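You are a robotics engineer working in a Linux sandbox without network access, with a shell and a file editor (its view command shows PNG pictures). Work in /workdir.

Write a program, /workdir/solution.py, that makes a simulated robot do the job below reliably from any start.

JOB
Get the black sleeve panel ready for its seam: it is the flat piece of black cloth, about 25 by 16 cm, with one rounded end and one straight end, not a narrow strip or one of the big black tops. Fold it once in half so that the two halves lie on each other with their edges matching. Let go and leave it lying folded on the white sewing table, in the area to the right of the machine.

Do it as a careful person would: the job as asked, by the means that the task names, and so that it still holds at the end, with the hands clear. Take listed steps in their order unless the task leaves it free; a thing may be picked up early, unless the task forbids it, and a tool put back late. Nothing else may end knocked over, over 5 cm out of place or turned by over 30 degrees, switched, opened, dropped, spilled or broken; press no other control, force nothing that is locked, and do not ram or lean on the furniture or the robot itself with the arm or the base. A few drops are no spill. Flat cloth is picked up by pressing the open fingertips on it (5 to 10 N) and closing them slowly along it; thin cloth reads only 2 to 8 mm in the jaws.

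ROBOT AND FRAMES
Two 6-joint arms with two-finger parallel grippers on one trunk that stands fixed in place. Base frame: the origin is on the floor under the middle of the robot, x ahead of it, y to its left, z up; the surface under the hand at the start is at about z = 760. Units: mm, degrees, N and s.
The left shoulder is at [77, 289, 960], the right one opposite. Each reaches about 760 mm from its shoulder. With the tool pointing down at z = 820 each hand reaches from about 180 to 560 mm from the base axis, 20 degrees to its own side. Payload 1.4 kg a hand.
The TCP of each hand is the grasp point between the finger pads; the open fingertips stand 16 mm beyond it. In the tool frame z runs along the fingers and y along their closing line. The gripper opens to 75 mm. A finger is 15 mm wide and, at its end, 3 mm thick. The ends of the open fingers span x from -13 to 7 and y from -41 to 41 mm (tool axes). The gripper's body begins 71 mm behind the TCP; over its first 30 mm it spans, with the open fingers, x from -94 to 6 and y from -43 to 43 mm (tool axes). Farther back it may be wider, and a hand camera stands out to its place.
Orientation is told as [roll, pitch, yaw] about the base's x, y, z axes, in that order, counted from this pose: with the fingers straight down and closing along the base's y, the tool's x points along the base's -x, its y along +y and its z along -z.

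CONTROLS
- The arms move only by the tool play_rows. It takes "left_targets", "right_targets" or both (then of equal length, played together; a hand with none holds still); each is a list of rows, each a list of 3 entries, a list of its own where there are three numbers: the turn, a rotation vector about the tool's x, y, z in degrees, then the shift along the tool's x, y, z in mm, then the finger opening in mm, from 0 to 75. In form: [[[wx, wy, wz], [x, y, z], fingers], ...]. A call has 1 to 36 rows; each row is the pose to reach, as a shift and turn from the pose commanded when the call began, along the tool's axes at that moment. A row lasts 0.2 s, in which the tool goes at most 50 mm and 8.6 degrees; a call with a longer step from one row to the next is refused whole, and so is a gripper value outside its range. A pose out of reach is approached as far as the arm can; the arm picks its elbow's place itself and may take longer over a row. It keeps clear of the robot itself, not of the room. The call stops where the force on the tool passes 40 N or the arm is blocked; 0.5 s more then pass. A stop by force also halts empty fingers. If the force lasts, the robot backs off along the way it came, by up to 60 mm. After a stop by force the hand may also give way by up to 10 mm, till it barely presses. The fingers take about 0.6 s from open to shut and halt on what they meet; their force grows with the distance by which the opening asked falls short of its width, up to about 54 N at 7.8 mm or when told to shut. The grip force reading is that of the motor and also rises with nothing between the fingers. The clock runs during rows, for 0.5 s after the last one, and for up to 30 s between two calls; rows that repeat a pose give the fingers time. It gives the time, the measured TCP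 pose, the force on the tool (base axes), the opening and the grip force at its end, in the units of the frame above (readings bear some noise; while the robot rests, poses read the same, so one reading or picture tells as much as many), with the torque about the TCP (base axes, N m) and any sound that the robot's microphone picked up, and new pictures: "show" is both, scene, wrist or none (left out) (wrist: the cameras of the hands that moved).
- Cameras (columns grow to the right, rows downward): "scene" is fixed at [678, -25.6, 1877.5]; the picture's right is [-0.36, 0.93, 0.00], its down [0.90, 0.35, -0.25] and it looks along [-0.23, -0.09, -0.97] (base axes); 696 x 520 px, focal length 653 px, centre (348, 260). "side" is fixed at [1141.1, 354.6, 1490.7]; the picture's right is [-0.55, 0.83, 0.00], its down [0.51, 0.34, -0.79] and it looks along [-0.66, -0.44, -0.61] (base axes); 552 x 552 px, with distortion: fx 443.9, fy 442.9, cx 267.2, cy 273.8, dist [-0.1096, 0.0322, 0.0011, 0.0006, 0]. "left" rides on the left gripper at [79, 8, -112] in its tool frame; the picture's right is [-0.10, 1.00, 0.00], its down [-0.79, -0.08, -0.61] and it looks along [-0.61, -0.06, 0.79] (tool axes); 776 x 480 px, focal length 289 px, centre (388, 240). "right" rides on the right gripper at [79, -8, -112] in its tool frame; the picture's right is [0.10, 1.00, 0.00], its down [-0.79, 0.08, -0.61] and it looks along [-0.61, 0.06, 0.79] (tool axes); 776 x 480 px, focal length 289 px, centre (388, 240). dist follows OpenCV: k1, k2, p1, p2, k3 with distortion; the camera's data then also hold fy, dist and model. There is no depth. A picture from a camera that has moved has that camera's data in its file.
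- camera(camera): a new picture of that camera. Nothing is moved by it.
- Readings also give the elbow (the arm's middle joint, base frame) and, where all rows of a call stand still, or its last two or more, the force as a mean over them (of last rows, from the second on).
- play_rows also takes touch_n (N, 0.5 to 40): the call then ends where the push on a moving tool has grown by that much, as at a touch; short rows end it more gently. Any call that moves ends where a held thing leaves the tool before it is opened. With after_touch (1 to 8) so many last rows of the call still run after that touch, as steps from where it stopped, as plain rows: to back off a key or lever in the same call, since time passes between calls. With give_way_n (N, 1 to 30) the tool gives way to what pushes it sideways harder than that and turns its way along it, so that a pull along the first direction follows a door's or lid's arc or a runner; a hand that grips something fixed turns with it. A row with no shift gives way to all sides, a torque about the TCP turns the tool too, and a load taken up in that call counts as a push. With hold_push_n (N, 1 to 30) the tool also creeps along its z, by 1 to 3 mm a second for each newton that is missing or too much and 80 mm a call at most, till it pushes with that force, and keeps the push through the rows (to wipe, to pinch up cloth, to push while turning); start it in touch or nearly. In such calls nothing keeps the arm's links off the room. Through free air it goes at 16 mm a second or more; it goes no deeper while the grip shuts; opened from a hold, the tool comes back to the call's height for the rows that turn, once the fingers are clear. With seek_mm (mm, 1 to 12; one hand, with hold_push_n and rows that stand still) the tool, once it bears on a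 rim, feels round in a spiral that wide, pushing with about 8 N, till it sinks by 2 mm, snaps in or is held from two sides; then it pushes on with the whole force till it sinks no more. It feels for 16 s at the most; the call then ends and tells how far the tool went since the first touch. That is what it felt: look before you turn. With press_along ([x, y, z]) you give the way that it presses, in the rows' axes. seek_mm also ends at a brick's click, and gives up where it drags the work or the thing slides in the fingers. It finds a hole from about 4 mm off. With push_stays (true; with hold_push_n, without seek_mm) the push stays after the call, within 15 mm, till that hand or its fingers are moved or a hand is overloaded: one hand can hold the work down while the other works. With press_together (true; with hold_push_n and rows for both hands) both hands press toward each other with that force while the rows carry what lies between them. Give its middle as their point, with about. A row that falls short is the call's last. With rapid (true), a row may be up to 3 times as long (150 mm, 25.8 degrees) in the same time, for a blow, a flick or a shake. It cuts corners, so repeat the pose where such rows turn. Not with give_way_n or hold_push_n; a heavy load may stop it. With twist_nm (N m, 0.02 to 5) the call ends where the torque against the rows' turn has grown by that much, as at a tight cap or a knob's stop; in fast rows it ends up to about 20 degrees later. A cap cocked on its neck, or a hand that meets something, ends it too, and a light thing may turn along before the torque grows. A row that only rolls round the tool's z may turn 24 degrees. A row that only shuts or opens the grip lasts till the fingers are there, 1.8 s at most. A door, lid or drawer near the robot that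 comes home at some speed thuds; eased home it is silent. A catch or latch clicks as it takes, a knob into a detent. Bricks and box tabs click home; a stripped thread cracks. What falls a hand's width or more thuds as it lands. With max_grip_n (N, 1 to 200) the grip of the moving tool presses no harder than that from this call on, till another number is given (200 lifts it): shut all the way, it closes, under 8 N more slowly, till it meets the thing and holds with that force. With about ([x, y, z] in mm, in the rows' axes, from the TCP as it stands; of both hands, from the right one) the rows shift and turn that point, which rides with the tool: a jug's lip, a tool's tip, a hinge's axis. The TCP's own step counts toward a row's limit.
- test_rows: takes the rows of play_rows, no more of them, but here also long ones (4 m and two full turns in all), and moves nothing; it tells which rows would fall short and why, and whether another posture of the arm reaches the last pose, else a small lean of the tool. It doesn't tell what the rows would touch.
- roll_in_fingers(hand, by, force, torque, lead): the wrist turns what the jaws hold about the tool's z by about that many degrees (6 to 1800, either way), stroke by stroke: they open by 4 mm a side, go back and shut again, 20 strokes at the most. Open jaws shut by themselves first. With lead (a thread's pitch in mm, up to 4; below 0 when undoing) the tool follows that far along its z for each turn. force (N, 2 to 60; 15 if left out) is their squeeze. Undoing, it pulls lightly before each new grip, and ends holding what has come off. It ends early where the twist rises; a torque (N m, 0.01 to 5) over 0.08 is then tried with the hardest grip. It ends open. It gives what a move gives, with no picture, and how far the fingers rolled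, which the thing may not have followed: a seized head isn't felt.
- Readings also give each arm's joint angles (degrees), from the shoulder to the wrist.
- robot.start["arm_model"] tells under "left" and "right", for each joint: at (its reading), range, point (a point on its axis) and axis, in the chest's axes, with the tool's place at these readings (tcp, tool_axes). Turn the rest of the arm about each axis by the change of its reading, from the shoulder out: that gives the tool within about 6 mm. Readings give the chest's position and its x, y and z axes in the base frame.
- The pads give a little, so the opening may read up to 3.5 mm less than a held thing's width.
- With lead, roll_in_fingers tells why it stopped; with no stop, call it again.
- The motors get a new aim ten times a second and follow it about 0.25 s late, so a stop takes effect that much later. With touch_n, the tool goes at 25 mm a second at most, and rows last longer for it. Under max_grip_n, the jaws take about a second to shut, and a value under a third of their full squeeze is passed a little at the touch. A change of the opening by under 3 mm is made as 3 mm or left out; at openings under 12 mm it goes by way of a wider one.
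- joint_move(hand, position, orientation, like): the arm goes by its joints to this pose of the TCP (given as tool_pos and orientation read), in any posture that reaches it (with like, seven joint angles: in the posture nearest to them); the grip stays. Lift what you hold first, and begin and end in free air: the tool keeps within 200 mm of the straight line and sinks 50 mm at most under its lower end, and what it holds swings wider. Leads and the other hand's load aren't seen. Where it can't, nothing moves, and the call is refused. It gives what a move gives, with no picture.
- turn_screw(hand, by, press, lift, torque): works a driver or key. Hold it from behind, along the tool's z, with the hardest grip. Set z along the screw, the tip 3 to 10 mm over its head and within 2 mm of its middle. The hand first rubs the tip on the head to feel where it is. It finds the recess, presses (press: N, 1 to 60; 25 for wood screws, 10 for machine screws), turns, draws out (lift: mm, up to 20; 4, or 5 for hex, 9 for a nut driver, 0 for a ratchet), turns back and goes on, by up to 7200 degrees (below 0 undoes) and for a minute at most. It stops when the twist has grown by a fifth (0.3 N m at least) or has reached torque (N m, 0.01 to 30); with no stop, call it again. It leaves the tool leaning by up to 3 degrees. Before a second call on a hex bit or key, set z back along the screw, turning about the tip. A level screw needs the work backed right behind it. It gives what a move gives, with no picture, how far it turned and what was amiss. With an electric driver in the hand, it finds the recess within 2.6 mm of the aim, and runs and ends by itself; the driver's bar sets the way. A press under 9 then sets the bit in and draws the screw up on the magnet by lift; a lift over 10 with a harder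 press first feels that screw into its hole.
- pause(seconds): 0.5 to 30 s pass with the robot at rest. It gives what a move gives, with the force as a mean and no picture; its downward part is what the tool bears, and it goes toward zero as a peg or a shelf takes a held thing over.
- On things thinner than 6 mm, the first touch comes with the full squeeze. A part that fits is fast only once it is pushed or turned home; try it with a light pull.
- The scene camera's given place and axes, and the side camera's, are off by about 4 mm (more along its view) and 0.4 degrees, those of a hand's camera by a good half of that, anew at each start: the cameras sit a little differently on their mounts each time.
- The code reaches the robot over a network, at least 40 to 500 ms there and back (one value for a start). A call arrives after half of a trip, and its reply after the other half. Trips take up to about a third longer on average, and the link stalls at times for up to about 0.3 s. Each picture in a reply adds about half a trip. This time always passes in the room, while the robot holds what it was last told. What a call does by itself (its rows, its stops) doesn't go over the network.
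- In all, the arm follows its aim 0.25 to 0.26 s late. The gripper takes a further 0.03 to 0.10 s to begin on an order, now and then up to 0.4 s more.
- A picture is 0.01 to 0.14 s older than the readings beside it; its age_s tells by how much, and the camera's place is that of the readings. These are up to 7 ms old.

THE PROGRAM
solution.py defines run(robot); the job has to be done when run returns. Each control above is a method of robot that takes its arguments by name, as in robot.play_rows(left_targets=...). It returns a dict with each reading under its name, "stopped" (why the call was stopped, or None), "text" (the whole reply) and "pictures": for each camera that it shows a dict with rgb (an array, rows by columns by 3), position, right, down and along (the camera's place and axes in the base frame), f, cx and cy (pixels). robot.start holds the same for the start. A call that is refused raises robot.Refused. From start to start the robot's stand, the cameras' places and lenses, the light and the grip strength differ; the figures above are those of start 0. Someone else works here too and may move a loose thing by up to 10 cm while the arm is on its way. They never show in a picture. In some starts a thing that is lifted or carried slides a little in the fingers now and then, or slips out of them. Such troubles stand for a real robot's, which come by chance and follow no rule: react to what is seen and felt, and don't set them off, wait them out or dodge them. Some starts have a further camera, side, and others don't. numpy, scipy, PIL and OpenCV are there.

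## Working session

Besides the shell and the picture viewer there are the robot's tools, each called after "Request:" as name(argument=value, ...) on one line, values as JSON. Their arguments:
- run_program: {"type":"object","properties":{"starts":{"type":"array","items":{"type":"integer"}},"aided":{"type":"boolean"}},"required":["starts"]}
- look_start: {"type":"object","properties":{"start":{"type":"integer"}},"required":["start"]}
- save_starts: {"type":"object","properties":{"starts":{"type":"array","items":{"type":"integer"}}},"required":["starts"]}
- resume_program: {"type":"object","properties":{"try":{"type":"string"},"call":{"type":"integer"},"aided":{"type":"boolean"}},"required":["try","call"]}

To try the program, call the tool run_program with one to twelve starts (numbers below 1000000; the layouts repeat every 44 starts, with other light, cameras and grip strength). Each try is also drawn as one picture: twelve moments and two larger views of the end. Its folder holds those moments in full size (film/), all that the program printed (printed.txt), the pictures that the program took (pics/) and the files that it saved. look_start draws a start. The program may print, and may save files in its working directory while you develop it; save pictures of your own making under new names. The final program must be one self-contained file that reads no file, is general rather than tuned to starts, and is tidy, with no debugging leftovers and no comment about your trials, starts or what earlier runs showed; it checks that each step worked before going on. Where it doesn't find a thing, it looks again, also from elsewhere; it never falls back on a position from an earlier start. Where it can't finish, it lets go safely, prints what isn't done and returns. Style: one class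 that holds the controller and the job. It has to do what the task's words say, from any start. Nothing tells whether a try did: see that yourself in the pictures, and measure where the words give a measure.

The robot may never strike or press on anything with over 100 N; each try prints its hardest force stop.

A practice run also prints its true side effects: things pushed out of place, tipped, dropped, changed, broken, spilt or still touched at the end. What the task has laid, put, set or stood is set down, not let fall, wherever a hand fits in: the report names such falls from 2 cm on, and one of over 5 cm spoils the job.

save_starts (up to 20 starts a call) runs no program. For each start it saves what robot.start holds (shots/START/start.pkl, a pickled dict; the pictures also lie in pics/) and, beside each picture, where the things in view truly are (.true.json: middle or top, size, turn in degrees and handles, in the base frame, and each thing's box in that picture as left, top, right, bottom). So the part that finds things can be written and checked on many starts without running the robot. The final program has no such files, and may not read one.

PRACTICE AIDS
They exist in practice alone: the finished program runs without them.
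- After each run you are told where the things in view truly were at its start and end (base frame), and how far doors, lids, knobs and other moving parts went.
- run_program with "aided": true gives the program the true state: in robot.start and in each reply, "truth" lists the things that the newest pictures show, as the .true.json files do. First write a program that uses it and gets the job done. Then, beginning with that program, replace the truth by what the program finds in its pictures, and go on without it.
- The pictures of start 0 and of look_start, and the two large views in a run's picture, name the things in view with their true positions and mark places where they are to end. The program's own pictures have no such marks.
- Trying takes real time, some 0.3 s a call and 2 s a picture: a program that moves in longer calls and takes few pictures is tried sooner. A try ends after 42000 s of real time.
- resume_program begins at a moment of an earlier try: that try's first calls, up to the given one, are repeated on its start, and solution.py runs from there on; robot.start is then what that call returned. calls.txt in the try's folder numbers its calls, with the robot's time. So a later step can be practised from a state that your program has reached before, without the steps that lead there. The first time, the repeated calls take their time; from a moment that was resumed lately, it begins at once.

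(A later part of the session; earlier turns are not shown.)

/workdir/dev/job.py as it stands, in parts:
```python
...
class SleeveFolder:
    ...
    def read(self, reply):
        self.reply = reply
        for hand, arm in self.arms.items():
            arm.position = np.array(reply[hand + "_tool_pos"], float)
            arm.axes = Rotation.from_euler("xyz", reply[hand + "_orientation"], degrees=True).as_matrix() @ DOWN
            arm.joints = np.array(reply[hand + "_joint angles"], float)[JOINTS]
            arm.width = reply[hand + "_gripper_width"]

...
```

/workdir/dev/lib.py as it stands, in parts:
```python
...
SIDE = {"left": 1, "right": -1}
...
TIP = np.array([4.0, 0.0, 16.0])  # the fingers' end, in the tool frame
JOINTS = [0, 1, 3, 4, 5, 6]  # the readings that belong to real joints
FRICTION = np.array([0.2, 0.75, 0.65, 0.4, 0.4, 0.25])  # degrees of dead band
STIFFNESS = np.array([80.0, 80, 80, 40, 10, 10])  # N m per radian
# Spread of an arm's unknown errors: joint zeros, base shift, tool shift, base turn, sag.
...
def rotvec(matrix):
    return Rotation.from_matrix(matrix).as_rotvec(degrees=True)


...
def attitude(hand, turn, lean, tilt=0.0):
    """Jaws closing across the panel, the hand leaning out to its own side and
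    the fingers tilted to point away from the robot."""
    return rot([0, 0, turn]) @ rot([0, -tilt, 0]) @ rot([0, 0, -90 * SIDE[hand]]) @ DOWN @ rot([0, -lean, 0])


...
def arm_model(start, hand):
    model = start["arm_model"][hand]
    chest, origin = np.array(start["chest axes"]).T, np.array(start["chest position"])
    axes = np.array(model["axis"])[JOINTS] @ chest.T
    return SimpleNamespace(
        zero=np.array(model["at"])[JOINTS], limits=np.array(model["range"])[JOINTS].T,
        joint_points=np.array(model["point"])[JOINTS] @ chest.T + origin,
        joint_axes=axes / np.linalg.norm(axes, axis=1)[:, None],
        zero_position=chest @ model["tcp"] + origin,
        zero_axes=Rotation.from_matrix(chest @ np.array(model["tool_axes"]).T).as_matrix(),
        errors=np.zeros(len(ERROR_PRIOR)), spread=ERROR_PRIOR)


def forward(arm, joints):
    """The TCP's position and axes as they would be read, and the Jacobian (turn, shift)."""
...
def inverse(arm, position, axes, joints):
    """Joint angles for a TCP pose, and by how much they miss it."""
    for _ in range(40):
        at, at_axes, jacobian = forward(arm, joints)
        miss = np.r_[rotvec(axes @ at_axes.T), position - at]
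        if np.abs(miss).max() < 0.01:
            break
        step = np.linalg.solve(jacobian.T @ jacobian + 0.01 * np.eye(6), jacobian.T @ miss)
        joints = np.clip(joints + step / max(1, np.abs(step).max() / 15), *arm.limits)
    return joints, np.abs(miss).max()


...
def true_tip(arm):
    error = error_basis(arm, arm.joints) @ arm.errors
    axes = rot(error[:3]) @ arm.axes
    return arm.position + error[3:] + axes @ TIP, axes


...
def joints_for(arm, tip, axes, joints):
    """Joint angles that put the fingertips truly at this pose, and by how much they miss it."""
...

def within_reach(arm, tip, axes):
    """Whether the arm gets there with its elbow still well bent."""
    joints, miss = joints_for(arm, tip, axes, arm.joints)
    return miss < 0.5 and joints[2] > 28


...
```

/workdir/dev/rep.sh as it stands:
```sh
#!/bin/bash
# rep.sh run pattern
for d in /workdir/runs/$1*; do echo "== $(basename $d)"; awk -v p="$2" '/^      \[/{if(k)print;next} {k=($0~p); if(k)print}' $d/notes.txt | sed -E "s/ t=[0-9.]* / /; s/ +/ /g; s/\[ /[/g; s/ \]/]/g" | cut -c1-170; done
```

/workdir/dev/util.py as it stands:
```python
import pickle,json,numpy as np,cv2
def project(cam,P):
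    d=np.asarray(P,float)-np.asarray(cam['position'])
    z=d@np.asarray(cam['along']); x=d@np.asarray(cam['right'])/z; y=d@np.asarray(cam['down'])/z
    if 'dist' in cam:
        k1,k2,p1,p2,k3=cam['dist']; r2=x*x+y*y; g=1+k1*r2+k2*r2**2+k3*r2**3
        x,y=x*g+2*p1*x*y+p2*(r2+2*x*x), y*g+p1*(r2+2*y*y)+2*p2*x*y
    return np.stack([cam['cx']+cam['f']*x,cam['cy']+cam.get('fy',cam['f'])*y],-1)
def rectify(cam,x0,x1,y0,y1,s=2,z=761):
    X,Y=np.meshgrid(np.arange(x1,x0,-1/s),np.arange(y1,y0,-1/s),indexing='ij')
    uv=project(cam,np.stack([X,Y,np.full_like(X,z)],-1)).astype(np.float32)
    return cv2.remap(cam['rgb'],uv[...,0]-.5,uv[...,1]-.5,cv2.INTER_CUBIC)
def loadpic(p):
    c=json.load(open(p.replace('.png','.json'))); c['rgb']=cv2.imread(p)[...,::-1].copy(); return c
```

```bash
cd /workdir/dev; ./rep.sh 011_start29 '.' | head -150
```

```text
== 011_start29
#1 survey.park |l [198.6 430.3 930.7] Fz 1 w 75.0 g 0 |r [198.3 -430.5 930.9] Fz 1 w 75.0 g 0
 [[364,-132,1],[495,-131,1],[509,43,1],[356,50,1]] top 1 open 1.0
 SURVEY flat [0.1 425.3 -33.2] area 1.0 lying 1.0
#2 fold.sight |l [428.1 61.9 871.9] Fz -1 w 27.6 g 0 |r [428. -169.7 869.5] Fz -0 w 28.2 g 0
 still True
 cal True n 262 share 1.00 rms 0.18 sur 5
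 cal True n 247 share 1.00 rms 0.16 sur 2
#3 fold.sight |l [446.1 18.4 812.3] Fz 1 w 27.6 g 0 |r [446.3 -126.6 811.7] Fz 2 w 28.2 g 0
 cal True n 248 share 1.00 rms 0.27 sur 13
 cal True n 237 share 1.00 rms 0.24 sur 5
#4 fold.sight |l [493.1 18.9 805.2] Fz -0 w 27.6 g 0 |r [482.1 -127. 805.2] Fz 1 w 28.2 g 0
 cal True n 274 share 1.00 rms 0.23 sur 9
 cal True n 225 share 1.00 rms 0.28 sur 6
#5 pinch.sight |l [496.2 19.1 768.2] Fz 1 w 27.6 g 0 |r [484.8 -126.3 768.5] Fz 1 w 28.2 g 0
 cal True n 289 share 1.00 rms 0.32 sur 2
 cal True n 208 share 1.00 rms 0.28 sur 2
#6 pinch.press |l [494.7 18.8 756.4] Fz 8 w 27.6 g 0 |r [484. -126.5 760.] Fz 9 w 28.1 g 0
#7 pinch.fingers |l [490.7 19.2 756.5] Fz 9 w 1.7 g 55 |r [482.2 -126. 760.1] Fz 10 w 1.8 g 44
 [[378,-133,1],[487,-126,1],[498,39,1],[367,49,1]] top 10 open 0.97
#8 pinch.carry |l [490.3 18.4 779.3] Fz -3 w 1.7 g 55 |r [482.9 -124.2 784.4] Fz -3 w 1.8 g 44
 [[382,-133,1],[487,-125,23],[497,39,20],[372,49,1]] top 32 open 0.93
#9 fold.carry |l [493.8 17. 842.5] Fz 0 w 1.7 g 54 |r [493.4 -124.5 832.] Fz -1 w 1.8 g 43
 [[430,-127,1],[496,-127,73],[500,39,83],[435,55,1]] top 91 open 0.56
#10 fold.carry |l [477.4 17.9 841.8] Fz -2 w 1.7 g 55 |r [478.7 -125. 832.] Fz -2 w 1.8 g 44
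 [[431,-127,1],[480,-127,73],[482,39,83],[434,55,1]] top 92 open 0.46
 track None [-3.2 498.6 -35.3] n 200 share 0.90 rms 0.72
#11 fold.carry |l [453.1 18.5 799.5] Fz 3 w 1.7 g 55 |r [454.1 -125.1 792.9] Fz 2 w 1.8 g 44
 [[429,-128,1],[456,-127,34],[459,40,42],[434,54,1]] top 52 open 0.54
 track None [-4.1 497. -34.6] n 134 share 0.99 rms 0.46
#12 f.fold |l [481.8 17.4 772.] Fz 2 w 1.7 g 55 |r [485.2 -126.6 773.] Fz 0 w 1.8 g 44
 [[431,-129,1],[486,-127,14],[486,37,15],[434,53,1]] top 26 open 0.67
#13 fold.fingers |l [482. 17. 772.3] Fz 2 w 11.7 g 0 |r [485.5 -126.2 773.2] Fz 2 w 11.8 g 0
 [[431,-129,1],[485,-125,22],[480,37,13],[434,53,1]] top 24 open 0.67
#14 f.fold |l [451. 21.2 795.2] Fz -4 w 11.7 g 0 |r [454.1 -124.8 797.2] Fz -4 w 11.8 g 0
 [[431,-129,1],[472,-125,10],[474,41,2],[434,53,1]] top 22 open 0.65
#15 survey.park |l [451.7 21.6 871.2] Fz -4 w 11.7 g 0 |r [456.3 -124.2 874.1] Fz -3 w 11.8 g 0
#16 survey.park |l [201.5 429.4 934.2] Fz -1 w 11.7 g 0 |r [200.7 -429.4 932.3] Fz -1 w 11.8 g 0
 SURVEY untidy [-3.8 498.5 -35.] area 0.61 lying 0.61
#17 open_out.sight |l [201.6 429.6 934.3] Fz -1 w 11.7 g 0 |r [423.7 -54.6 869.6] Fz -1 w 11.8 g 0
 still True
 cal True n 118 share 0.94 rms 0.26 sur 0
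#18 open_out.sight |l [201.7 429.6 934.4] Fz -2 w 11.7 g 0 |r [421.9 -28.2 802.4] Fz 2 w 11.8 g 0
 cal True n 80 share 0.91 rms 0.46 sur 0
#19 pinch.sight |l [201.7 429.7 934.4] Fz -2 w 11.7 g 0 |r [430.2 -28.9 766.7] Fz 2 w 27.8 g 0
 cal True n 89 share 1.00 rms 0.42 sur 0
#20 pinch.settle |l [201.8 429.7 934.5] Fz -2 w 11.7 g 0 |r [431.8 -29.4 766.9] Fz 2 w 27.8 g 0
#21 pinch.press |l [201.8 429.8 934.5] Fz -1 w 11.7 g 0 |r [432.7 -28.9 761.] Fz 10 w 27.7 g 0
#22 pinch.fingers |l [201.9 429.8 934.6] Fz -2 w 11.7 g 0 |r [433.9 -27.1 761.] Fz 10 w 1.8 g 42
 [[410,-109,1],[454,-118,10],[455,47,2],[413,43,2]] top 20 open 0.59
#23 pinch.carry |l [201.9 429.9 934.7] Fz -2 w 11.7 g 0 |r [433.6 -27.2 784.8] Fz -3 w 1.8 g 41
 [[410,-112,1],[455,-118,10],[446,45,2],[406,37,5]] top 29 open 0.6
#24 open_out.carry |l [202. 429.9 934.7] Fz -0 w 11.7 g 0 |r [424.2 -32.1 813.] Fz -1 w 1.8 g 41
 [[480,-103,32],[477,-95,3],[446,31,11],[418,-39,19]] top 56 open 0.32
#25 open_out.carry |l [202.1 430. 934.7] Fz -0 w 11.7 g 0 |r [363.5 -33. 770.9] Fz 2 w 1.7 g 40
 [[428,-102,1],[458,-86,28],[408,39,1],[381,-48,5]] top 50 open 0.36
#26 let_go.let_go |l [202.1 430. 934.7] Fz -1 w 11.7 g 0 |r [363.5 -34.1 774.3] Fz -3 w 1.7 g 41
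 [[429,-103,1],[458,-85,29],[404,38,1],[380,-49,6]] top 50 open 0.37
#27 let_go.fingers |l [202.1 430. 934.7] Fz -0 w 11.7 g 0 |r [363.6 -33.4 774.7] Fz -2 w 27.7 g 0
 [[432,-105,5],[459,-85,28],[404,38,2],[383,-53,7]] top 49 open 0.37
#28 open_out |l [202.1 430.1 934.8] Fz -1 w 11.7 g 0 |r [343.1 -34.7 798.9] Fz -2 w 27.7 g 0
 [[432,-105,4],[459,-85,28],[404,38,2],[383,-53,7]] top 49 open 0.37
#29 survey.park |l [202.2 430.1 934.8] Fz -1 w 11.7 g 0 |r [343.1 -34.1 875.6] Fz -3 w 27.7 g 0
#30 survey.park |l [199.7 430.4 927.7] Fz 1 w 11.7 g 0 |r [201.5 -428.8 933.4] Fz -0 w 27.7 g 0
 SURVEY untidy [-44.5 469.7 7.] area 0.321 lying 0.52
#31 open_out.sight |l [405.7 48.3 870.4] Fz -1 w 11.7 g 0 |r [201.7 -428.9 933.6] Fz -2 w 27.7 g 0
 still True
 cal False n 76 share 0.68 rms 1.01 sur -1
SETBACK the panel was not seen where it was expected
#32 survey.park |l [197.9 430.2 929.2] Fz -1 w 11.7 g 0 |r [201.3 -430.8 928.9] Fz -1 w 27.7 g 0
 SURVEY untidy [-79.9 332.7 -43.6] area 0.321 lying 0.37
#33 open_out.sight |l [197.9 430.4 929.3] Fz -0 w 11.7 g 0 |r [374.9 -99.5 869.2] Fz -2 w 27.7 g 0
 cal False n 61 share 0.76 rms 1.24 sur -1
SETBACK the panel was not seen where it was expected
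#34 survey.park |l [199.7 429.9 929.9] Fz -1 w 11.7 g 0 |r [195.8 -425.2 928.4] Fz -2 w 27.7 g 0
 SURVEY untidy [50.4 475.8 -58.8] area 0.322 lying 0.42
#35 open_out.sight |l [199.9 430.1 930.] Fz -1 w 11.7 g 0 |r [406.3 -92.4 869.4] Fz -1 w 27.7 g 0
 cal True n 76 share 0.84 rms 0.68 sur 1
#36 open_out.sight |l [199.9 430.1 930.1] Fz -2 w 11.7 g 0 |r [382.6 -73.2 802.] Fz 1 w 27.7 g 0
 cal False n 62 share 0.79 rms 0.92 sur -1
SETBACK the panel was not seen where it was expected
#37 survey.park |l [200. 430.1 930.1] Fz -1 w 11.7 g 0 |r [378.3 -59.6 878.9] Fz -2 w 27.7 g 0
#38 survey.park |l [200.2 430.4 930.3] Fz 0 w 11.7 g 0 |r [197. -428.5 927.1] Fz -1 w 27.7 g 0
 SURVEY untidy [5.7 374.6 -36.9] area 0.322 lying 0.33
#39 open_out.sight |l [200.2 430.4 930.3] Fz -1 w 11.7 g 0 |r [452.3 -59.2 870.1] Fz -1 w 27.7 g 0
 cal True n 62 share 0.90 rms 0.68 sur 2
#40 open_out.sight |l [200.2 430.4 930.3] Fz -0 w 11.7 g 0 |r [444.1 -32.8 802.6] Fz 1 w 27.7 g 0
 cal True n 56 share 0.93 rms 0.77 sur 2
#41 pinch.sight |l [200.1 430.3 930.3] Fz 1 w 11.7 g 0 |r [440. -32.5 768.] Fz 1 w 27.7 g 0
 [[433,-105,12],[460,-84,29],[404,38,2],[384,-54,8]] top 47 open 0.37
 cal False n 55 share 0.77 rms 0.88 sur -1
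SETBACK the panel was not seen where it was expected
#42 survey.park |l [200.1 430.3 930.2] Fz 0 w 11.7 g 0 |r [443.3 -18.7 848.7] Fz -2 w 27.7 g 0
 [[433,-106,8],[460,-84,28],[404,38,1],[385,-54,7]] top 48 open 0.37
#43 survey.park |l [199.9 430.3 930.2] Fz 1 w 11.7 g 0 |r [194.8 -427.6 928.6] Fz -2 w 27.7 g 0
 SURVEY untidy [6. 375.1 -37.6] area 0.322 lying 0.35
#44 open_out.sight |l [199.9 430.4 930.2] Fz 0 w 11.7 g 0 |r [453.7 -60.3 870.5] Fz -1 w 27.7 g 0
 cal True n 65 share 0.90 rms 0.57 sur 2
#45 open_out.sight |l [199.9 430.3 930.2] Fz -1 w 11.7 g 0 |r [446.6 -33.3 803.1] Fz 1 w 27.7 g 0
 cal True n 60 share 0.95 rms 0.74 sur 2
#46 pinch.sight |l [199.9 430.3 930.2] Fz 1 w 11.7 g 0 |r [440.4 -32.9 768.] Fz 2 w 27.7 g 0
 [[433,-106,10],[460,-84,29],[404,38,2],[385,-54,7]] top 47 open 0.37
 cal True n 61 share 0.81 rms 0.79 sur 1
#47 pinch.press |l [199.8 430.3 930.2] Fz 1 w 11.7 g 0 |r [438. -34.5 753.8] Fz 7 w 27.7 g 0
 [[431,-106,6],[452,-82,34],[405,38,2],[383,-56,3]] top 42 open 0.37
#48 pinch.fingers |l [199.8 430.3 930.1] Fz 0 w 11.7 g 0 |r [436. -34.5 754.7] Fz 8 w 1.8 g 55
 [[441,-101,25],[440,-81,30],[402,37,2],[395,-60,1]] top 41 open 0.35
#49 pinch.carry |l [199.8 430.3 930.1] Fz -0 w 11.7 g 0 |r [435.3 -34.6 778.2] Fz -2 w 1.8 g 56
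 [[443,-109,1],[437,-88,16],[401,37,2],[394,-60,1]] top 48 open 0.38
#50 open_out.carry |l [199.8 430.3 930.1] Fz -0 w 11.7 g 0 |r [488.2 -34.5 880.6] Fz 2 w 1.8 g 55
 [[490,-86,50],[464,-80,104],[484,-5,36],[512,14,8]] top 137 open 0.32
#51 open_out.carry |l [199.8 430.3 930.1] Fz -1 w 11.7 g 0 |r [362.4 -36.6 770.4] Fz 2 w 1.7 g 56
 [[421,-102,1],[358,-82,4],[398,30,1],[472,25,1]] top 37 open 0.5
#52 let_go.let_go |l [199.8 430.2 930.1] Fz 1 w 11.7 g 0 |r [361.1 -37.7 774.6] Fz -2 w 1.7 g 55
 [[417,-103,1],[358,-83,4],[396,31,1],[470,24,1]] top 37 open 0.51
#53 let_go.fingers |l [199.8 430.2 930.1] Fz 0 w 11.7 g 0 |r [361.1 -37.4 774.8] Fz -2 w 27.7 g 0
 [[418,-103,1],[358,-83,5],[396,31,1],[470,24,1]] top 37 open 0.51
#54 open_out |l [199.8 430.3 930.1] Fz -0 w 11.7 g 0 |r [340.7 -38.3 799.9] Fz -2 w 27.7 g 0
#55 survey.park |l [199.7 430.3 930.1] Fz -0 w 11.7 g 0 |r [342. -36.9 877.6] Fz -3 w 27.7 g 0
#56 survey.park |l [199.8 430.2 930.1] Fz 0 w 11.7 g 0 |r [200.8 -430.2 934.3] Fz -2 w 27.7 g 0
 SURVEY untidy [-19.9 368.5 -28.3] area 0.446 lying 0.41
#57 open_out.sight |l [199.8 430.2 930.1] Fz -0 w 11.7 g 0 |r [439.7 -55.6 869.8] Fz 0 w 27.7 g 0
 still True
 cal True n 71 share 0.87 rms 0.37 sur 0
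#58 open_out.sight |l [199.7 430.2 930.1] Fz 0 w 11.7 g 0 |r [448. -29. 803.9] Fz 0 w 27.7 g 0
 cal True n 61 share 0.85 rms 0.62 sur 0
#59 pinch.sight |l [199.7 430.2 930.1] Fz 0 w 11.7 g 0 |r [439.3 -27.5 766.3] Fz 2 w 27.7 g 0
 [[414,-107,1],[357,-84,4],[395,34,1],[469,29,1]] top 37 open 0.53
 cal False n 48 share 0.76 rms 1.00 sur -1
SETBACK the panel was not seen where it was expected
#60 survey.park |l [199.7 430.2 930.1] Fz 0 w 11.7 g 0 |r [443.8 -17.1 841.1] Fz -3 w 27.7 g 0
 [[408,-110,1],[356,-84,2],[395,34,1],[469,29,1]] top 37 open 0.54
#61 survey.park |l [199.7 430.2 930.1] Fz 0 w 11.7 g 0 |r [194.1 -428. 930.1] Fz -1 w 27.7 g 0
 SURVEY untidy [-22.2 380.8 5.7] area 0.474 lying 0.4
#62 open_out.sight |l [199.7 430.3 930.1] Fz 0 w 11.7 g 0 |r [440.2 -46.2 869.8] Fz -2 w 27.7 g 0
 still True
 cal True n 45 share 0.82 rms 0.71 sur 2
#63 open_out.sight |l [199.7 430.2 930.1] Fz -0 w 11.7 g 0 |r [452.1 -21.3 804.6] Fz 1 w 27.7 g 0
 cal False n 37 share 0.71 rms 0.64 sur -1
SETBACK the panel was not seen where it was expected
#64 survey.park |l [199.7 430.2 930.1] Fz 0 w 11.7 g 0 |r [455.4 -13.8 878.] Fz -2 w 27.7 g 0
#65 survey.park |l [200. 430.7 930.1] Fz 1 w 11.7 g 0 |r [194.2 -427.1 928.4] Fz -2 w 27.7 g 0
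 SURVEY untidy [-31.5 364.8 -25.5] area 0.474 lying 0.39
#66 open_out.sight |l [199.9 430.7 930.] Fz 0 w 11.7 g 0 |r [416.1 -75.5 868.6] Fz -0 w 27.7 g 0
 cal True n 82 share 0.87 rms 0.63 sur 3
#67 open_out.sight |l [199.9 430.7 930.] Fz 1 w 11.7 g 0 |r [432.5 -50.6 804.2] Fz 1 w 27.7 g 0
 cal True n 62 share 0.82 rms 0.62 sur 1
#68 pinch.sight |l [199.9 430.7 930.] Fz 0 w 11.7 g 0 |r [426.2 -45.3 767.9] Fz 2 w 27.7 g 0
 cal False n 61 share 0.95 rms 0.84 sur -1
SETBACK the panel was not seen where it was expected
```

View /workdir/runs/011_start29/film.png

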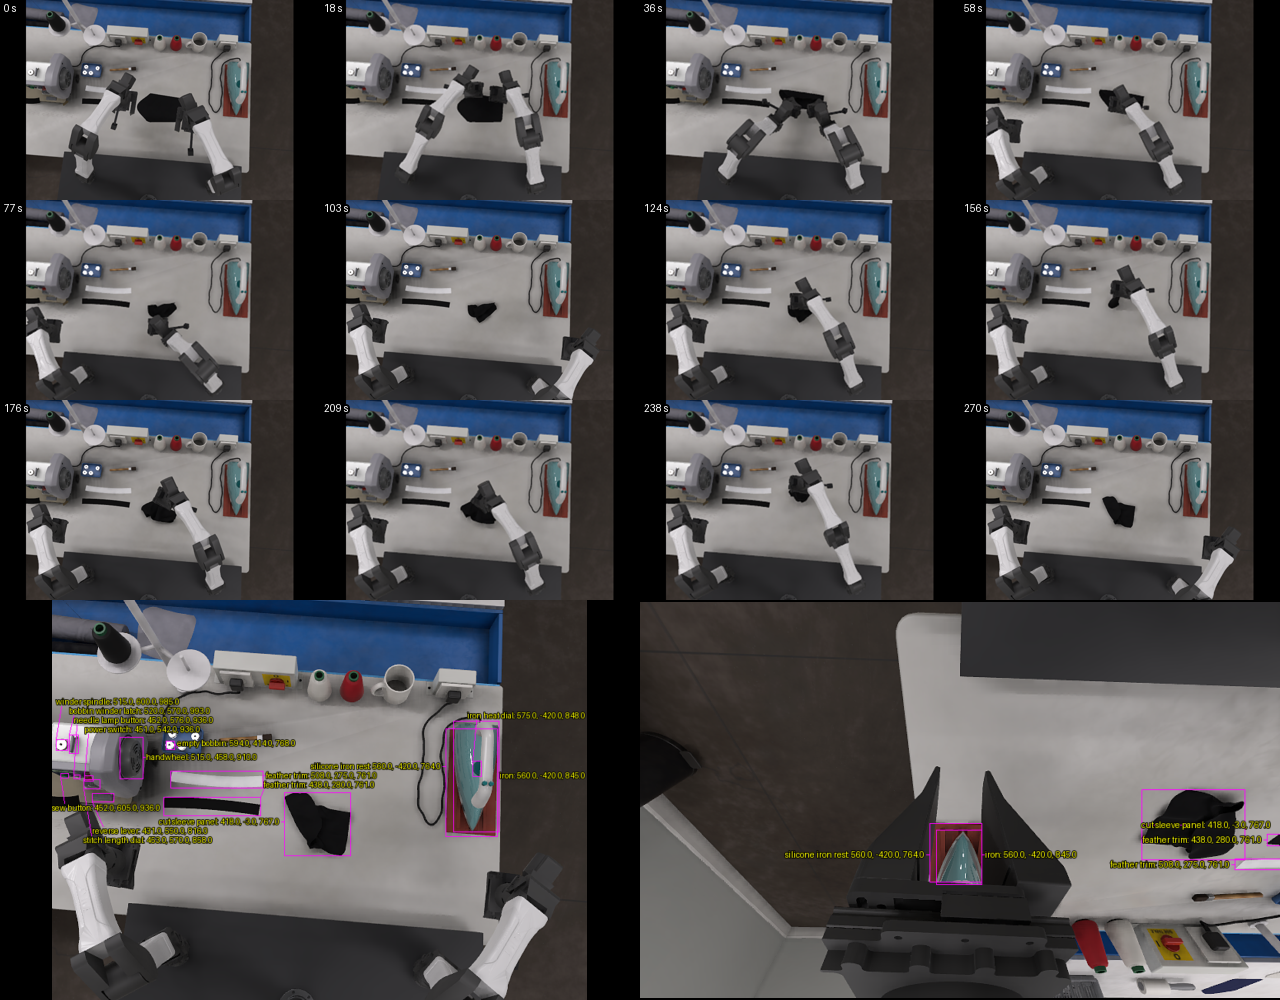

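```bash
cd /workdir/dev; cat mont2.py; cat t8.py; ls ../runs/011_start29/pics | grep png | head -40; ./rep.sh 011_start30 '.' | grep -v cal | head -60
```

```text
import sys,glob,cv2,numpy as np,os,pickle
# mont2.py run tags(regex) crop scale
import re
out=[]
x0,y0,x1,y1=map(int,sys.argv[3].split(',')); sc=float(sys.argv[4])
for run in sys.argv[1].split(','):
  d=glob.glob(f'/workdir/runs/{run}*')[0]; st,L=pickle.load(open(d+'/log.pkl','rb'))
  for cam in (sys.argv[5].split(',') if len(sys.argv)>5 else ('right','left')):
    row=[]
    for i,(tag,r,A,K) in enumerate(L):
        if re.search(sys.argv[2],f'#{i+1} {tag}') and cam in r.get('pictures',{}):
            im=r['pictures'][cam]['rgb'][y0:y1,x0:x1,::-1]; im=cv2.GaussianBlur(im,(0,0),.7)/np.percentile(im,97); im=(255*np.clip(im,0,1)**0.45).astype(np.uint8)
            im=cv2.resize(im,None,fx=sc,fy=sc,interpolation=cv2.INTER_AREA if sc<1 else cv2.INTER_CUBIC)
            cv2.putText(im,f'{run[4:]} {i+1} {tag} {cam[0]}',(3,15),0,0.5,(0,0,255),1); row.append(im)
    if row: out.append(np.hstack(row))
W=max(o.shape[1] for o in out)
cv2.imwrite('/workdir/dev/m.png',np.vstack([np.pad(o,((0,0),(0,W-o.shape[1]),(0,0))) for o in out]))
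import pickle,cv2,numpy as np,sys,glob
from util import rectify
o=[]
for run in sys.argv[1:]:
    st,L=pickle.load(open(glob.glob(f'../runs/{run}*')[0]+'/log.pkl','rb'))
    r=[l for l in L if 'scene' in l[1].get('pictures',{})][-1][1]
    c=[t for t in r['truth'] if 'sleeve' in t['name']][0]['centre']
    im=rectify(r['pictures']['scene'],c[0]-105,c[0]+105,c[1]-155,c[1]+155,s=1.6).astype(np.float32)
    im=(255*np.clip(im/np.percentile(im,95),0,1)**.5).astype(np.uint8)[...,::-1].copy(); cv2.putText(im,run,(3,15),0,.5,(0,0,255)); o.append(im)
n=3
while len(o)%n: o.append(o[0]*0)
cv2.imwrite('m.png',np.vstack([np.hstack(o[i:i+n]) for i in range(0,len(o),n)]))
000_left.png
000_right.png
000_scene.png
000_side.png
001_scene.png
002_left.png
002_right.png
002_scene.png
003_left.png
003_right.png
004_left.png
004_right.png
006_left.png
006_right.png
013_left.png
013_right.png
015_left.png
015_right.png
022_scene.png
023_right.png
023_scene.png
024_right.png
025_right.png
040_scene.png
041_left.png
041_scene.png
042_scene.png
043_right.png
044_scene.png
045_right.png
047_right.png
049_scene.png
050_right.png
051_right.png
053_right.png
055_scene.png
056_right.png
057_right.png
058_right.png
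072_scene.png
== 011_start30
#1 survey.park |l [193.6 430.6 929.7] Fz -0 w 75.0 g 0 |r [197.7 -431. 931.2] Fz 2 w 75.0 g 0
 [[364,-182,1],[495,-181,1],[509,-7,1],[356,0,1]] top 1 open 1.0
 SURVEY flat [-0.2 426.7 -61.2] area 1.0 lying 1.0
#2 slide.sight |l [464.1 -18.5 871.3] Fz -2 w 19.8 g 0 |r [465. -148.4 870.4] Fz -1 w 19.8 g 0
 still True
#3 slide.sight |l [460.9 -15.6 803.6] Fz 1 w 19.8 g 0 |r [460.2 -150.3 802.4] Fz 1 w 19.8 g 0
#4 experiment.slide |l [461.4 -14.4 766.7] Fz 1 w 19.8 g 0 |r [459.6 -149.2 766.1] Fz 2 w 19.8 g 0
#5 slide.press |l [505.5 -65.9 762.2] Fz 3 w 19.8 g 0 |r [551.2 -189.9 765.5] Fz 7 w 19.8 g 0
 [[470,-254,1],[591,-206,1],[545,-44,1],[398,-87,1]] top 2 open 1.0
#6 experiment.slide |l [507.3 -66.3 785.7] Fz -1 w 19.8 g 0 |r [552.8 -189.1 786.] Fz -0 w 19.8 g 0
 [[469,-255,1],[591,-208,1],[543,-41,1],[397,-87,1]] top 1 open 1.0
#7 survey.park |l [508.9 -66.6 870.4] Fz -1 w 19.8 g 0 |r [582.2 -185.1 863.2] Fz -1 w 19.8 g 0
#8 survey.park |l [194.9 428.1 929.9] Fz 1 w 19.8 g 0 |r [197.7 -429.3 926.1] Fz -2 w 19.8 g 0
 SURVEY flat [20.3 488.6 -118.9] area 0.997 lying 1.0
#9 slide.sight |l [442.4 -91.7 871.9] Fz -1 w 19.8 g 0 |r [486.1 -212.5 870.9] Fz -1 w 19.8 g 0
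 still True
#10 slide.sight |l [440.4 -88.4 802.8] Fz 1 w 19.8 g 0 |r [484.1 -213.9 803.2] Fz 1 w 19.8 g 0
#11 slide |l [438.5 -88. 766.2] Fz 3 w 19.8 g 0 |r [484.7 -213.7 766.3] Fz 1 w 19.8 g 0
#12 slide.press |l [395.9 -21.1 761.] Fz 2 w 19.8 g 0 |r [401.2 -149.3 765.] Fz 4 w 19.8 g 0
 [[377,-187,1],[507,-183,1],[514,-9,1],[361,-9,1]] top 2 open 1.0
#13 slide |l [397.6 -20.5 781.4] Fz -3 w 19.8 g 0 |r [404.1 -149.7 785.9] Fz -3 w 19.8 g 0
 [[370,-185,1],[501,-181,1],[510,-6,1],[357,-4,1]] top 1 open 1.0
#14 survey.park |l [397.9 -20.1 857.2] Fz -2 w 19.8 g 0 |r [405.1 -150.7 861.6] Fz -3 w 19.8 g 0
#15 survey.park |l [194. 427.7 929.5] Fz -2 w 19.8 g 0 |r [195.3 -428.4 929.4] Fz -2 w 19.8 g 0
 SURVEY flat [1.5 429.5 -63.] area 0.996 lying 1.0
#16 fold.sight |l [429.3 31.5 870.8] Fz -1 w 27.8 g 0 |r [437. -201.8 869.3] Fz -1 w 27.8 g 0
 still True
#17 fold.sight |l [449.6 -12. 813.2] Fz 2 w 27.8 g 0 |r [452.3 -157.6 810.6] Fz 3 w 27.8 g 0
#18 fold.sight |l [496.2 -9.7 806.3] Fz -1 w 27.8 g 0 |r [488.6 -156. 805.2] Fz -0 w 27.8 g 0
#19 pinch.sight |l [498.1 -9.5 770.1] Fz 1 w 27.8 g 0 |r [490.2 -155.5 768.9] Fz 1 w 27.8 g 0
#20 pinch.press |l [496.7 -9.1 759.7] Fz 10 w 27.6 g 0 |r [490.8 -154.9 763.1] Fz 11 w 27.6 g 0
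#21 pinch.fingers |l [498.5 -9.2 759.9] Fz 9 w 1.8 g 49 |r [489.6 -155. 763.3] Fz 10 w 1.8 g 49
 [[384,-184,1],[491,-177,1],[500,-8,2],[371,-3,1]] top 11 open 0.96
#22 pinch.carry |l [497.6 -9.2 782.3] Fz -2 w 1.8 g 50 |r [490.4 -154.3 787.5] Fz -2 w 1.8 g 50
 [[387,-184,1],[491,-177,24],[499,-7,22],[376,-2,1]] top 32 open 0.93
#23 fold.carry |l [494.5 -12.9 842.2] Fz -0 w 1.8 g 50 |r [496.7 -156.2 830.9] Fz -0 w 1.8 g 50
 [[430,-185,1],[498,-180,68],[495,-10,83],[419,-4,1]] top 90 open 0.61
#24 fold.carry |l [477.4 -12.5 842.7] Fz -1 w 1.8 g 50 |r [481.2 -157.6 831.2] Fz -2 w 1.8 g 50
 [[429,-185,1],[483,-180,68],[477,-11,83],[419,-4,1]] top 91 open 0.52
 track None [0.6 490.3 -65.2] n 216 share 0.96 rms 1.21
#25 fold.carry |l [442. -15. 800.4] Fz 2 w 1.8 g 50 |r [451.6 -159.6 791.7] Fz 2 w 1.8 g 50
 [[427,-186,1],[454,-182,29],[442,-13,41],[419,-4,1]] top 49 open 0.53
 track None [-0.2 488.8 -65.7] n 133 share 0.99 rms 0.66
#26 fold |l [426.5 -14.5 771.] Fz 2 w 1.8 g 50 |r [436. -158.9 769.3] Fz 2 w 1.8 g 50
 [[425,-186,1],[439,-182,6],[427,-12,11],[419,-4,1]] top 20 open 0.55
#27 fold.settle |l [426.5 -13.3 770.6] Fz -3 w 1.8 g 50 |r [442.6 -158.1 774.8] Fz -3 w 1.8 g 50
 [[428,-185,1],[445,-181,12],[426,-12,10],[418,-4,1]] top 20 open 0.55
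#28 fold.settle |l [428.8 -14.1 773.] Fz -3 w 1.8 g 50 |r [439.1 -160.2 771.9] Fz -4 w 1.8 g 50
 [[426,-186,1],[441,-182,9],[428,-12,12],[418,-4,1]] top 22 open 0.55
#29 fold.fingers |l [430.1 -14.4 774.6] Fz -2 w 11.7 g 0 |r [438.3 -160.4 772.6] Fz -2 w 11.7 g 0
 [[424,-186,1],[441,-181,15],[427,-14,19],[418,-5,1]] top 19 open 0.55
#30 fold |l [399.3 -12.8 798.7] Fz -4 w 11.7 g 0 |r [407.1 -161.2 796.9] Fz -6 w 11.7 g 0
 [[423,-186,1],[433,-182,9],[419,-14,9],[418,-5,1]] top 12 open 0.56
#31 survey.park |l [401. -13.2 875.8] Fz -3 w 11.7 g 0 |r [409.6 -161.1 875.4] Fz -3 w 11.7 g 0
#32 survey.park |l [201.5 428.9 933.5] Fz -1 w 11.7 g 0 |r [200.1 -431.8 933.4] Fz -2 w 11.7 g 0
 SURVEY folded [-0.2 488.8 -65.7] area 0.478 lying 1.0
```

```bash
cd /workdir/dev; cat > t12.py <<'E'
import pickle,sys,numpy as np,time
exec(open('lib.py').read())
np.set_printoptions(precision=1,suppress=True,linewidth=200)
st,L=pickle.load(open('/workdir/runs/011_start28/log.pkl','rb'))
a=SimpleNamespace(**L[30][2]['left']); print(a.limits, a.errors)
for lean in (25,30,35,40):
  for x,z,t in ((528,0,-3),(548,0,-3),(548,60,0),(548,85,10),(560,85,10),(548,110,0),(600,20,25)):
    j,m=joints_for(a,np.array([x,26,760+z]),attitude('left',0,lean,t),a.joints); print(lean,x,z,t,j,round(m,1))
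E
python3 t12.py
```

```text
[[-148.  -88.    2.  -88.    2. -118.]
 [ 173.  118.  175.   88.  178.  118.]] [ 0.1  0.1 -0.5  0.2  0.7  1.7  1.8 -4.5  1.6  0.7 -1.6  2.1 -0.  -0.3 -0.  -0.2 -0.5 -1. ]
25 528 0 -3 [ 26.1  71.2  38.5  61.   65.6 -62.8] 0.0
25 548 0 -3 [ 25.2  83.4  13.8  72.3  65.6 -63.4] 1.2
25 548 60 0 [ 25.6  76.7  13.8  76.7  66.9 -63.4] 0.9
25 548 85 10 [ 27.2  54.4  52.9  51.8  71.6 -63.3] 0.0
25 560 85 10 [ 26.6  58.5  45.2  55.6  71.4 -63.9] 0.0
25 548 110 0 [ 25.7  74.7   6.7  83.3  67.  -62.8] 4.2
25 600 20 25 [ 27.   57.   68.   21.3  77.6 -66.7] 0.0
30 528 0 -3 [ 24.5  67.2  47.3  54.2  61.  -63.4] 0.0
30 548 0 -3 [ 23.7  77.7  26.4  65.2  60.8 -64.4] 0.0
30 548 60 0 [ 24.1  68.8  30.5  67.1  62.1 -64.2] 0.0
30 548 85 10 [ 25.5  51.6  59.   46.5  66.5 -64.1] 0.0
30 560 85 10 [ 25.   55.2  52.4  49.8  66.3 -64.7] 0.0
30 548 110 0 [ 24.1  71.5  13.8  79.1  62.2 -63.6] 1.5
30 600 20 25 [ 25.3  55.6  71.8  17.1  72.1 -67.6] 0.0
35 528 0 -3 [ 23.   64.5  54.   48.4  56.2 -63.8] 0.0
35 548 0 -3 [ 22.1  72.   38.9  56.5  56.1 -64.8] 0.0
35 548 60 0 [ 22.5  63.8  41.5  59.2  57.3 -64.7] 0.0
35 548 85 10 [ 23.9  49.5  64.2  41.6  61.4 -64.7] 0.0
35 560 85 10 [ 23.3  52.8  58.1  44.6  61.2 -65.3] 0.0
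35 548 110 0 [ 22.5  67.3  23.3  74.   57.3 -64.7] 0.0
35 600 20 25 [ 23.5  54.8  74.9  13.2  66.5 -68.4] 0.0
40 528 0 -3 [ 21.4  62.5  59.5  43.1  51.5 -64. ] 0.0
40 548 0 -3 [ 20.6  69.   46.7  50.1  51.3 -65. ] 0.0
40 548 60 0 [ 21.   60.8  49.1  53.   52.4 -64.9] 0.0
40 548 85 10 [ 22.2  48.   68.5  37.   56.3 -65.1] 0.0
40 560 85 10 [ 21.7  51.1  62.9  39.8  56.1 -65.7] 0.0
40 548 110 0 [ 20.9  60.6  38.   64.2  52.4 -64.9] 0.0
40 600 20 25 [ 21.8  54.5  77.3   9.6  60.9 -69. ] 0.0
```

```bash
cd /workdir/dev; cp lib.py old/lib_v2.py; cp job.py old/job_v2.py; python3 - <<'E'
s=open('lib.py').read()
s=s.replace('''        step = np.linalg.solve(jacobian.T @ jacobian + 0.01 * np.eye(6), jacobian.T @ miss)
        joints = np.clip(joints + step / max(1, np.abs(step).max() / 15), *arm.limits)
''','''        damping = 0.003 + 0.1 * np.linalg.norm(miss)
        for _ in range(2):
            step = np.linalg.solve(jacobian.T @ jacobian + damping * np.eye(6), jacobian.T @ miss)
            jacobian = jacobian * ~((joints <= arm.limits[0]) & (step < 0) | (joints >= arm.limits[1]) & (step > 0))
        joints = np.clip(joints + step / max(1, np.abs(step).max() / 15), *arm.limits)
''')
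s=s.replace('''    axes = np.array(model["axis"])[JOINTS] @ chest.T
    return SimpleNamespace(
        zero=np.array(model["at"])[JOINTS], limits=np.array(model["range"])[JOINTS].T,
''','''    axes = np.array(model["axis"])[JOINTS] @ chest.T
    limits = np.array(model["range"], float)[JOINTS].T
    limits[0, ELBOW] = 22.0  # never quite stretched out
    return SimpleNamespace(
        zero=np.array(model["at"])[JOINTS], limits=limits,
''')
s=s.replace('''JOINTS = [0, 1, 3, 4, 5, 6]  # the readings that belong to real joints
''','''JOINTS = [0, 1, 3, 4, 5, 6]  # the readings that belong to real joints
ELBOW = 2
''')
s=s.replace('''def within_reach(arm, tip, axes):
    """Whether the arm gets there with its elbow still well bent."""
    joints, miss = joints_for(arm, tip, axes, arm.joints)
    return miss < 0.5 and joints[2] > 28
''','''def elbow_bend(arm, tip, axes):
    """How far the elbow is still bent with the fingertips at this pose; zero if it is out of reach."""
    joints, miss = joints_for(arm, tip, axes, arm.joints)
    return joints[ELBOW] if miss < 0.5 else 0.0
''')
open('lib.py','w').write(s)
E
cat > t12.py <<'E'
import pickle,sys,numpy as np,time
exec(open('lib.py').read())
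np.set_printoptions(precision=1,suppress=True,linewidth=200)
st,L=pickle.load(open('/workdir/runs/011_start28/log.pkl','rb'))
for h in SIDE:
  a=arm_model(st,h); a.errors=L[30][2][h]['errors']; t0=time.time(); worst=0; n=0
  rng=np.random.default_rng(0)
  for k in range(150):
    a.joints=L[rng.integers(len(L))][2][h]['joints']
    tip=np.array([rng.uniform(330,640),rng.uniform(-120,150)*SIDE[h],760+rng.uniform(0,150)]); ax=attitude(h,rng.uniform(-15,15),rng.uniform(25,35),rng.choice([0,25,45]))
    j,m=joints_for(a,tip,ax,a.joints)
    b=SimpleNamespace(**vars(a)); b.joints=j; b.position,b.axes,_=forward(a,j); t,R=true_tip(b)
    if m>0.1:
        n+=1
        if n<8: print(h,tip,j,round(m,1),t-tip,rotvec(R@ax.T))
  print(h,n,(time.time()-t0)/150)
E
python3 t12.py
```

```text
left [588.1  92.5 795.9] [ 17.7  75.5  22.   68.1  67.2 -59.7] 0.8 [ 0. -0. -0.] [-0.2 -0.8  0.2]
left [622.1 -21.4 775.8] [ 24.5  80.6  22.   44.5  61.1 -53.4] 10.4 [ 0.4 -0.1  0.7] [ -5.3 -10.6   4.5]
left [631.5 120.3 883.4] [ 13.1  67.   22.   66.7  63.3 -72.5] 14.4 [ 1.  -0.4 -0.3] [ -4.  -14.5   4.5]
left [ 612.1 -108.4  883.4] [ 35.3  71.2  22.   41.7  74.  -60.2] 4.6 [-0.   0.1  0.6] [-3.5 -4.7  0.7]
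left [ 450.3 -103.   868.9] [ 41.3  67.5  22.   73.7  64.2 -58.8] 0.9 [ 0.1 -0.1 -0. ] [-0.8 -0.9  0.4]
left [509.4 -66.7 881.2] [ 33.3  67.   22.   68.4  60.6 -52.7] 0.8 [ 0.1 -0.1 -0. ] [-0.6 -0.8  0.4]
left [628.5  96.2 832.2] [ 14.6  72.8  22.   61.3  61.9 -61. ] 7.7 [ 0.5 -0.2  0. ] [-2.3 -7.8  2.8]
left 22 0.009921801884969076
right [588.1 -92.5 795.9] [ 18.3  76.1  22.   71.1  65.3 -80.8] 8.1 [ 0.5  0.2 -0.1] [ 2.6 -8.1 -2.3]
right [622.1  21.4 775.8] [ 24.9  81.9  22.   43.   60.6 -58.6] 15.3 [0.5 0.2 1.2] [  8.3 -15.2  -6.9]
right [ 631.5 -120.3  883.4] [ 14.1  67.8  22.   65.8  64.7 -69.4] 15.8 [ 1.   0.5 -0.2] [  4.9 -15.8  -4.9]
right [556.9 -45.9 764.3] [ 24.   79.4  22.   68.9  66.6 -71.1] 3.2 [ 0.2  0.1 -0. ] [ 1.4 -3.2 -0.9]
right [612.1 108.4 883.4] [ 36.5  73.   22.   38.2  79.1 -55.4] 7.5 [-0.2 -0.2  1. ] [ 5.8 -7.6 -0.5]
right [509.4  66.7 881.2] [ 34.   67.9  22.   66.5  62.5 -50.1] 2.8 [ 0.2  0.2 -0. ] [ 2.2 -2.8 -1.3]
right [628.5 -96.2 832.2] [ 15.2  73.7  22.   63.3  60.2 -77.5] 15.2 [1.  0.5 0.1] [  5.  -15.2  -6.1]
right 23 0.010781068801879883
```

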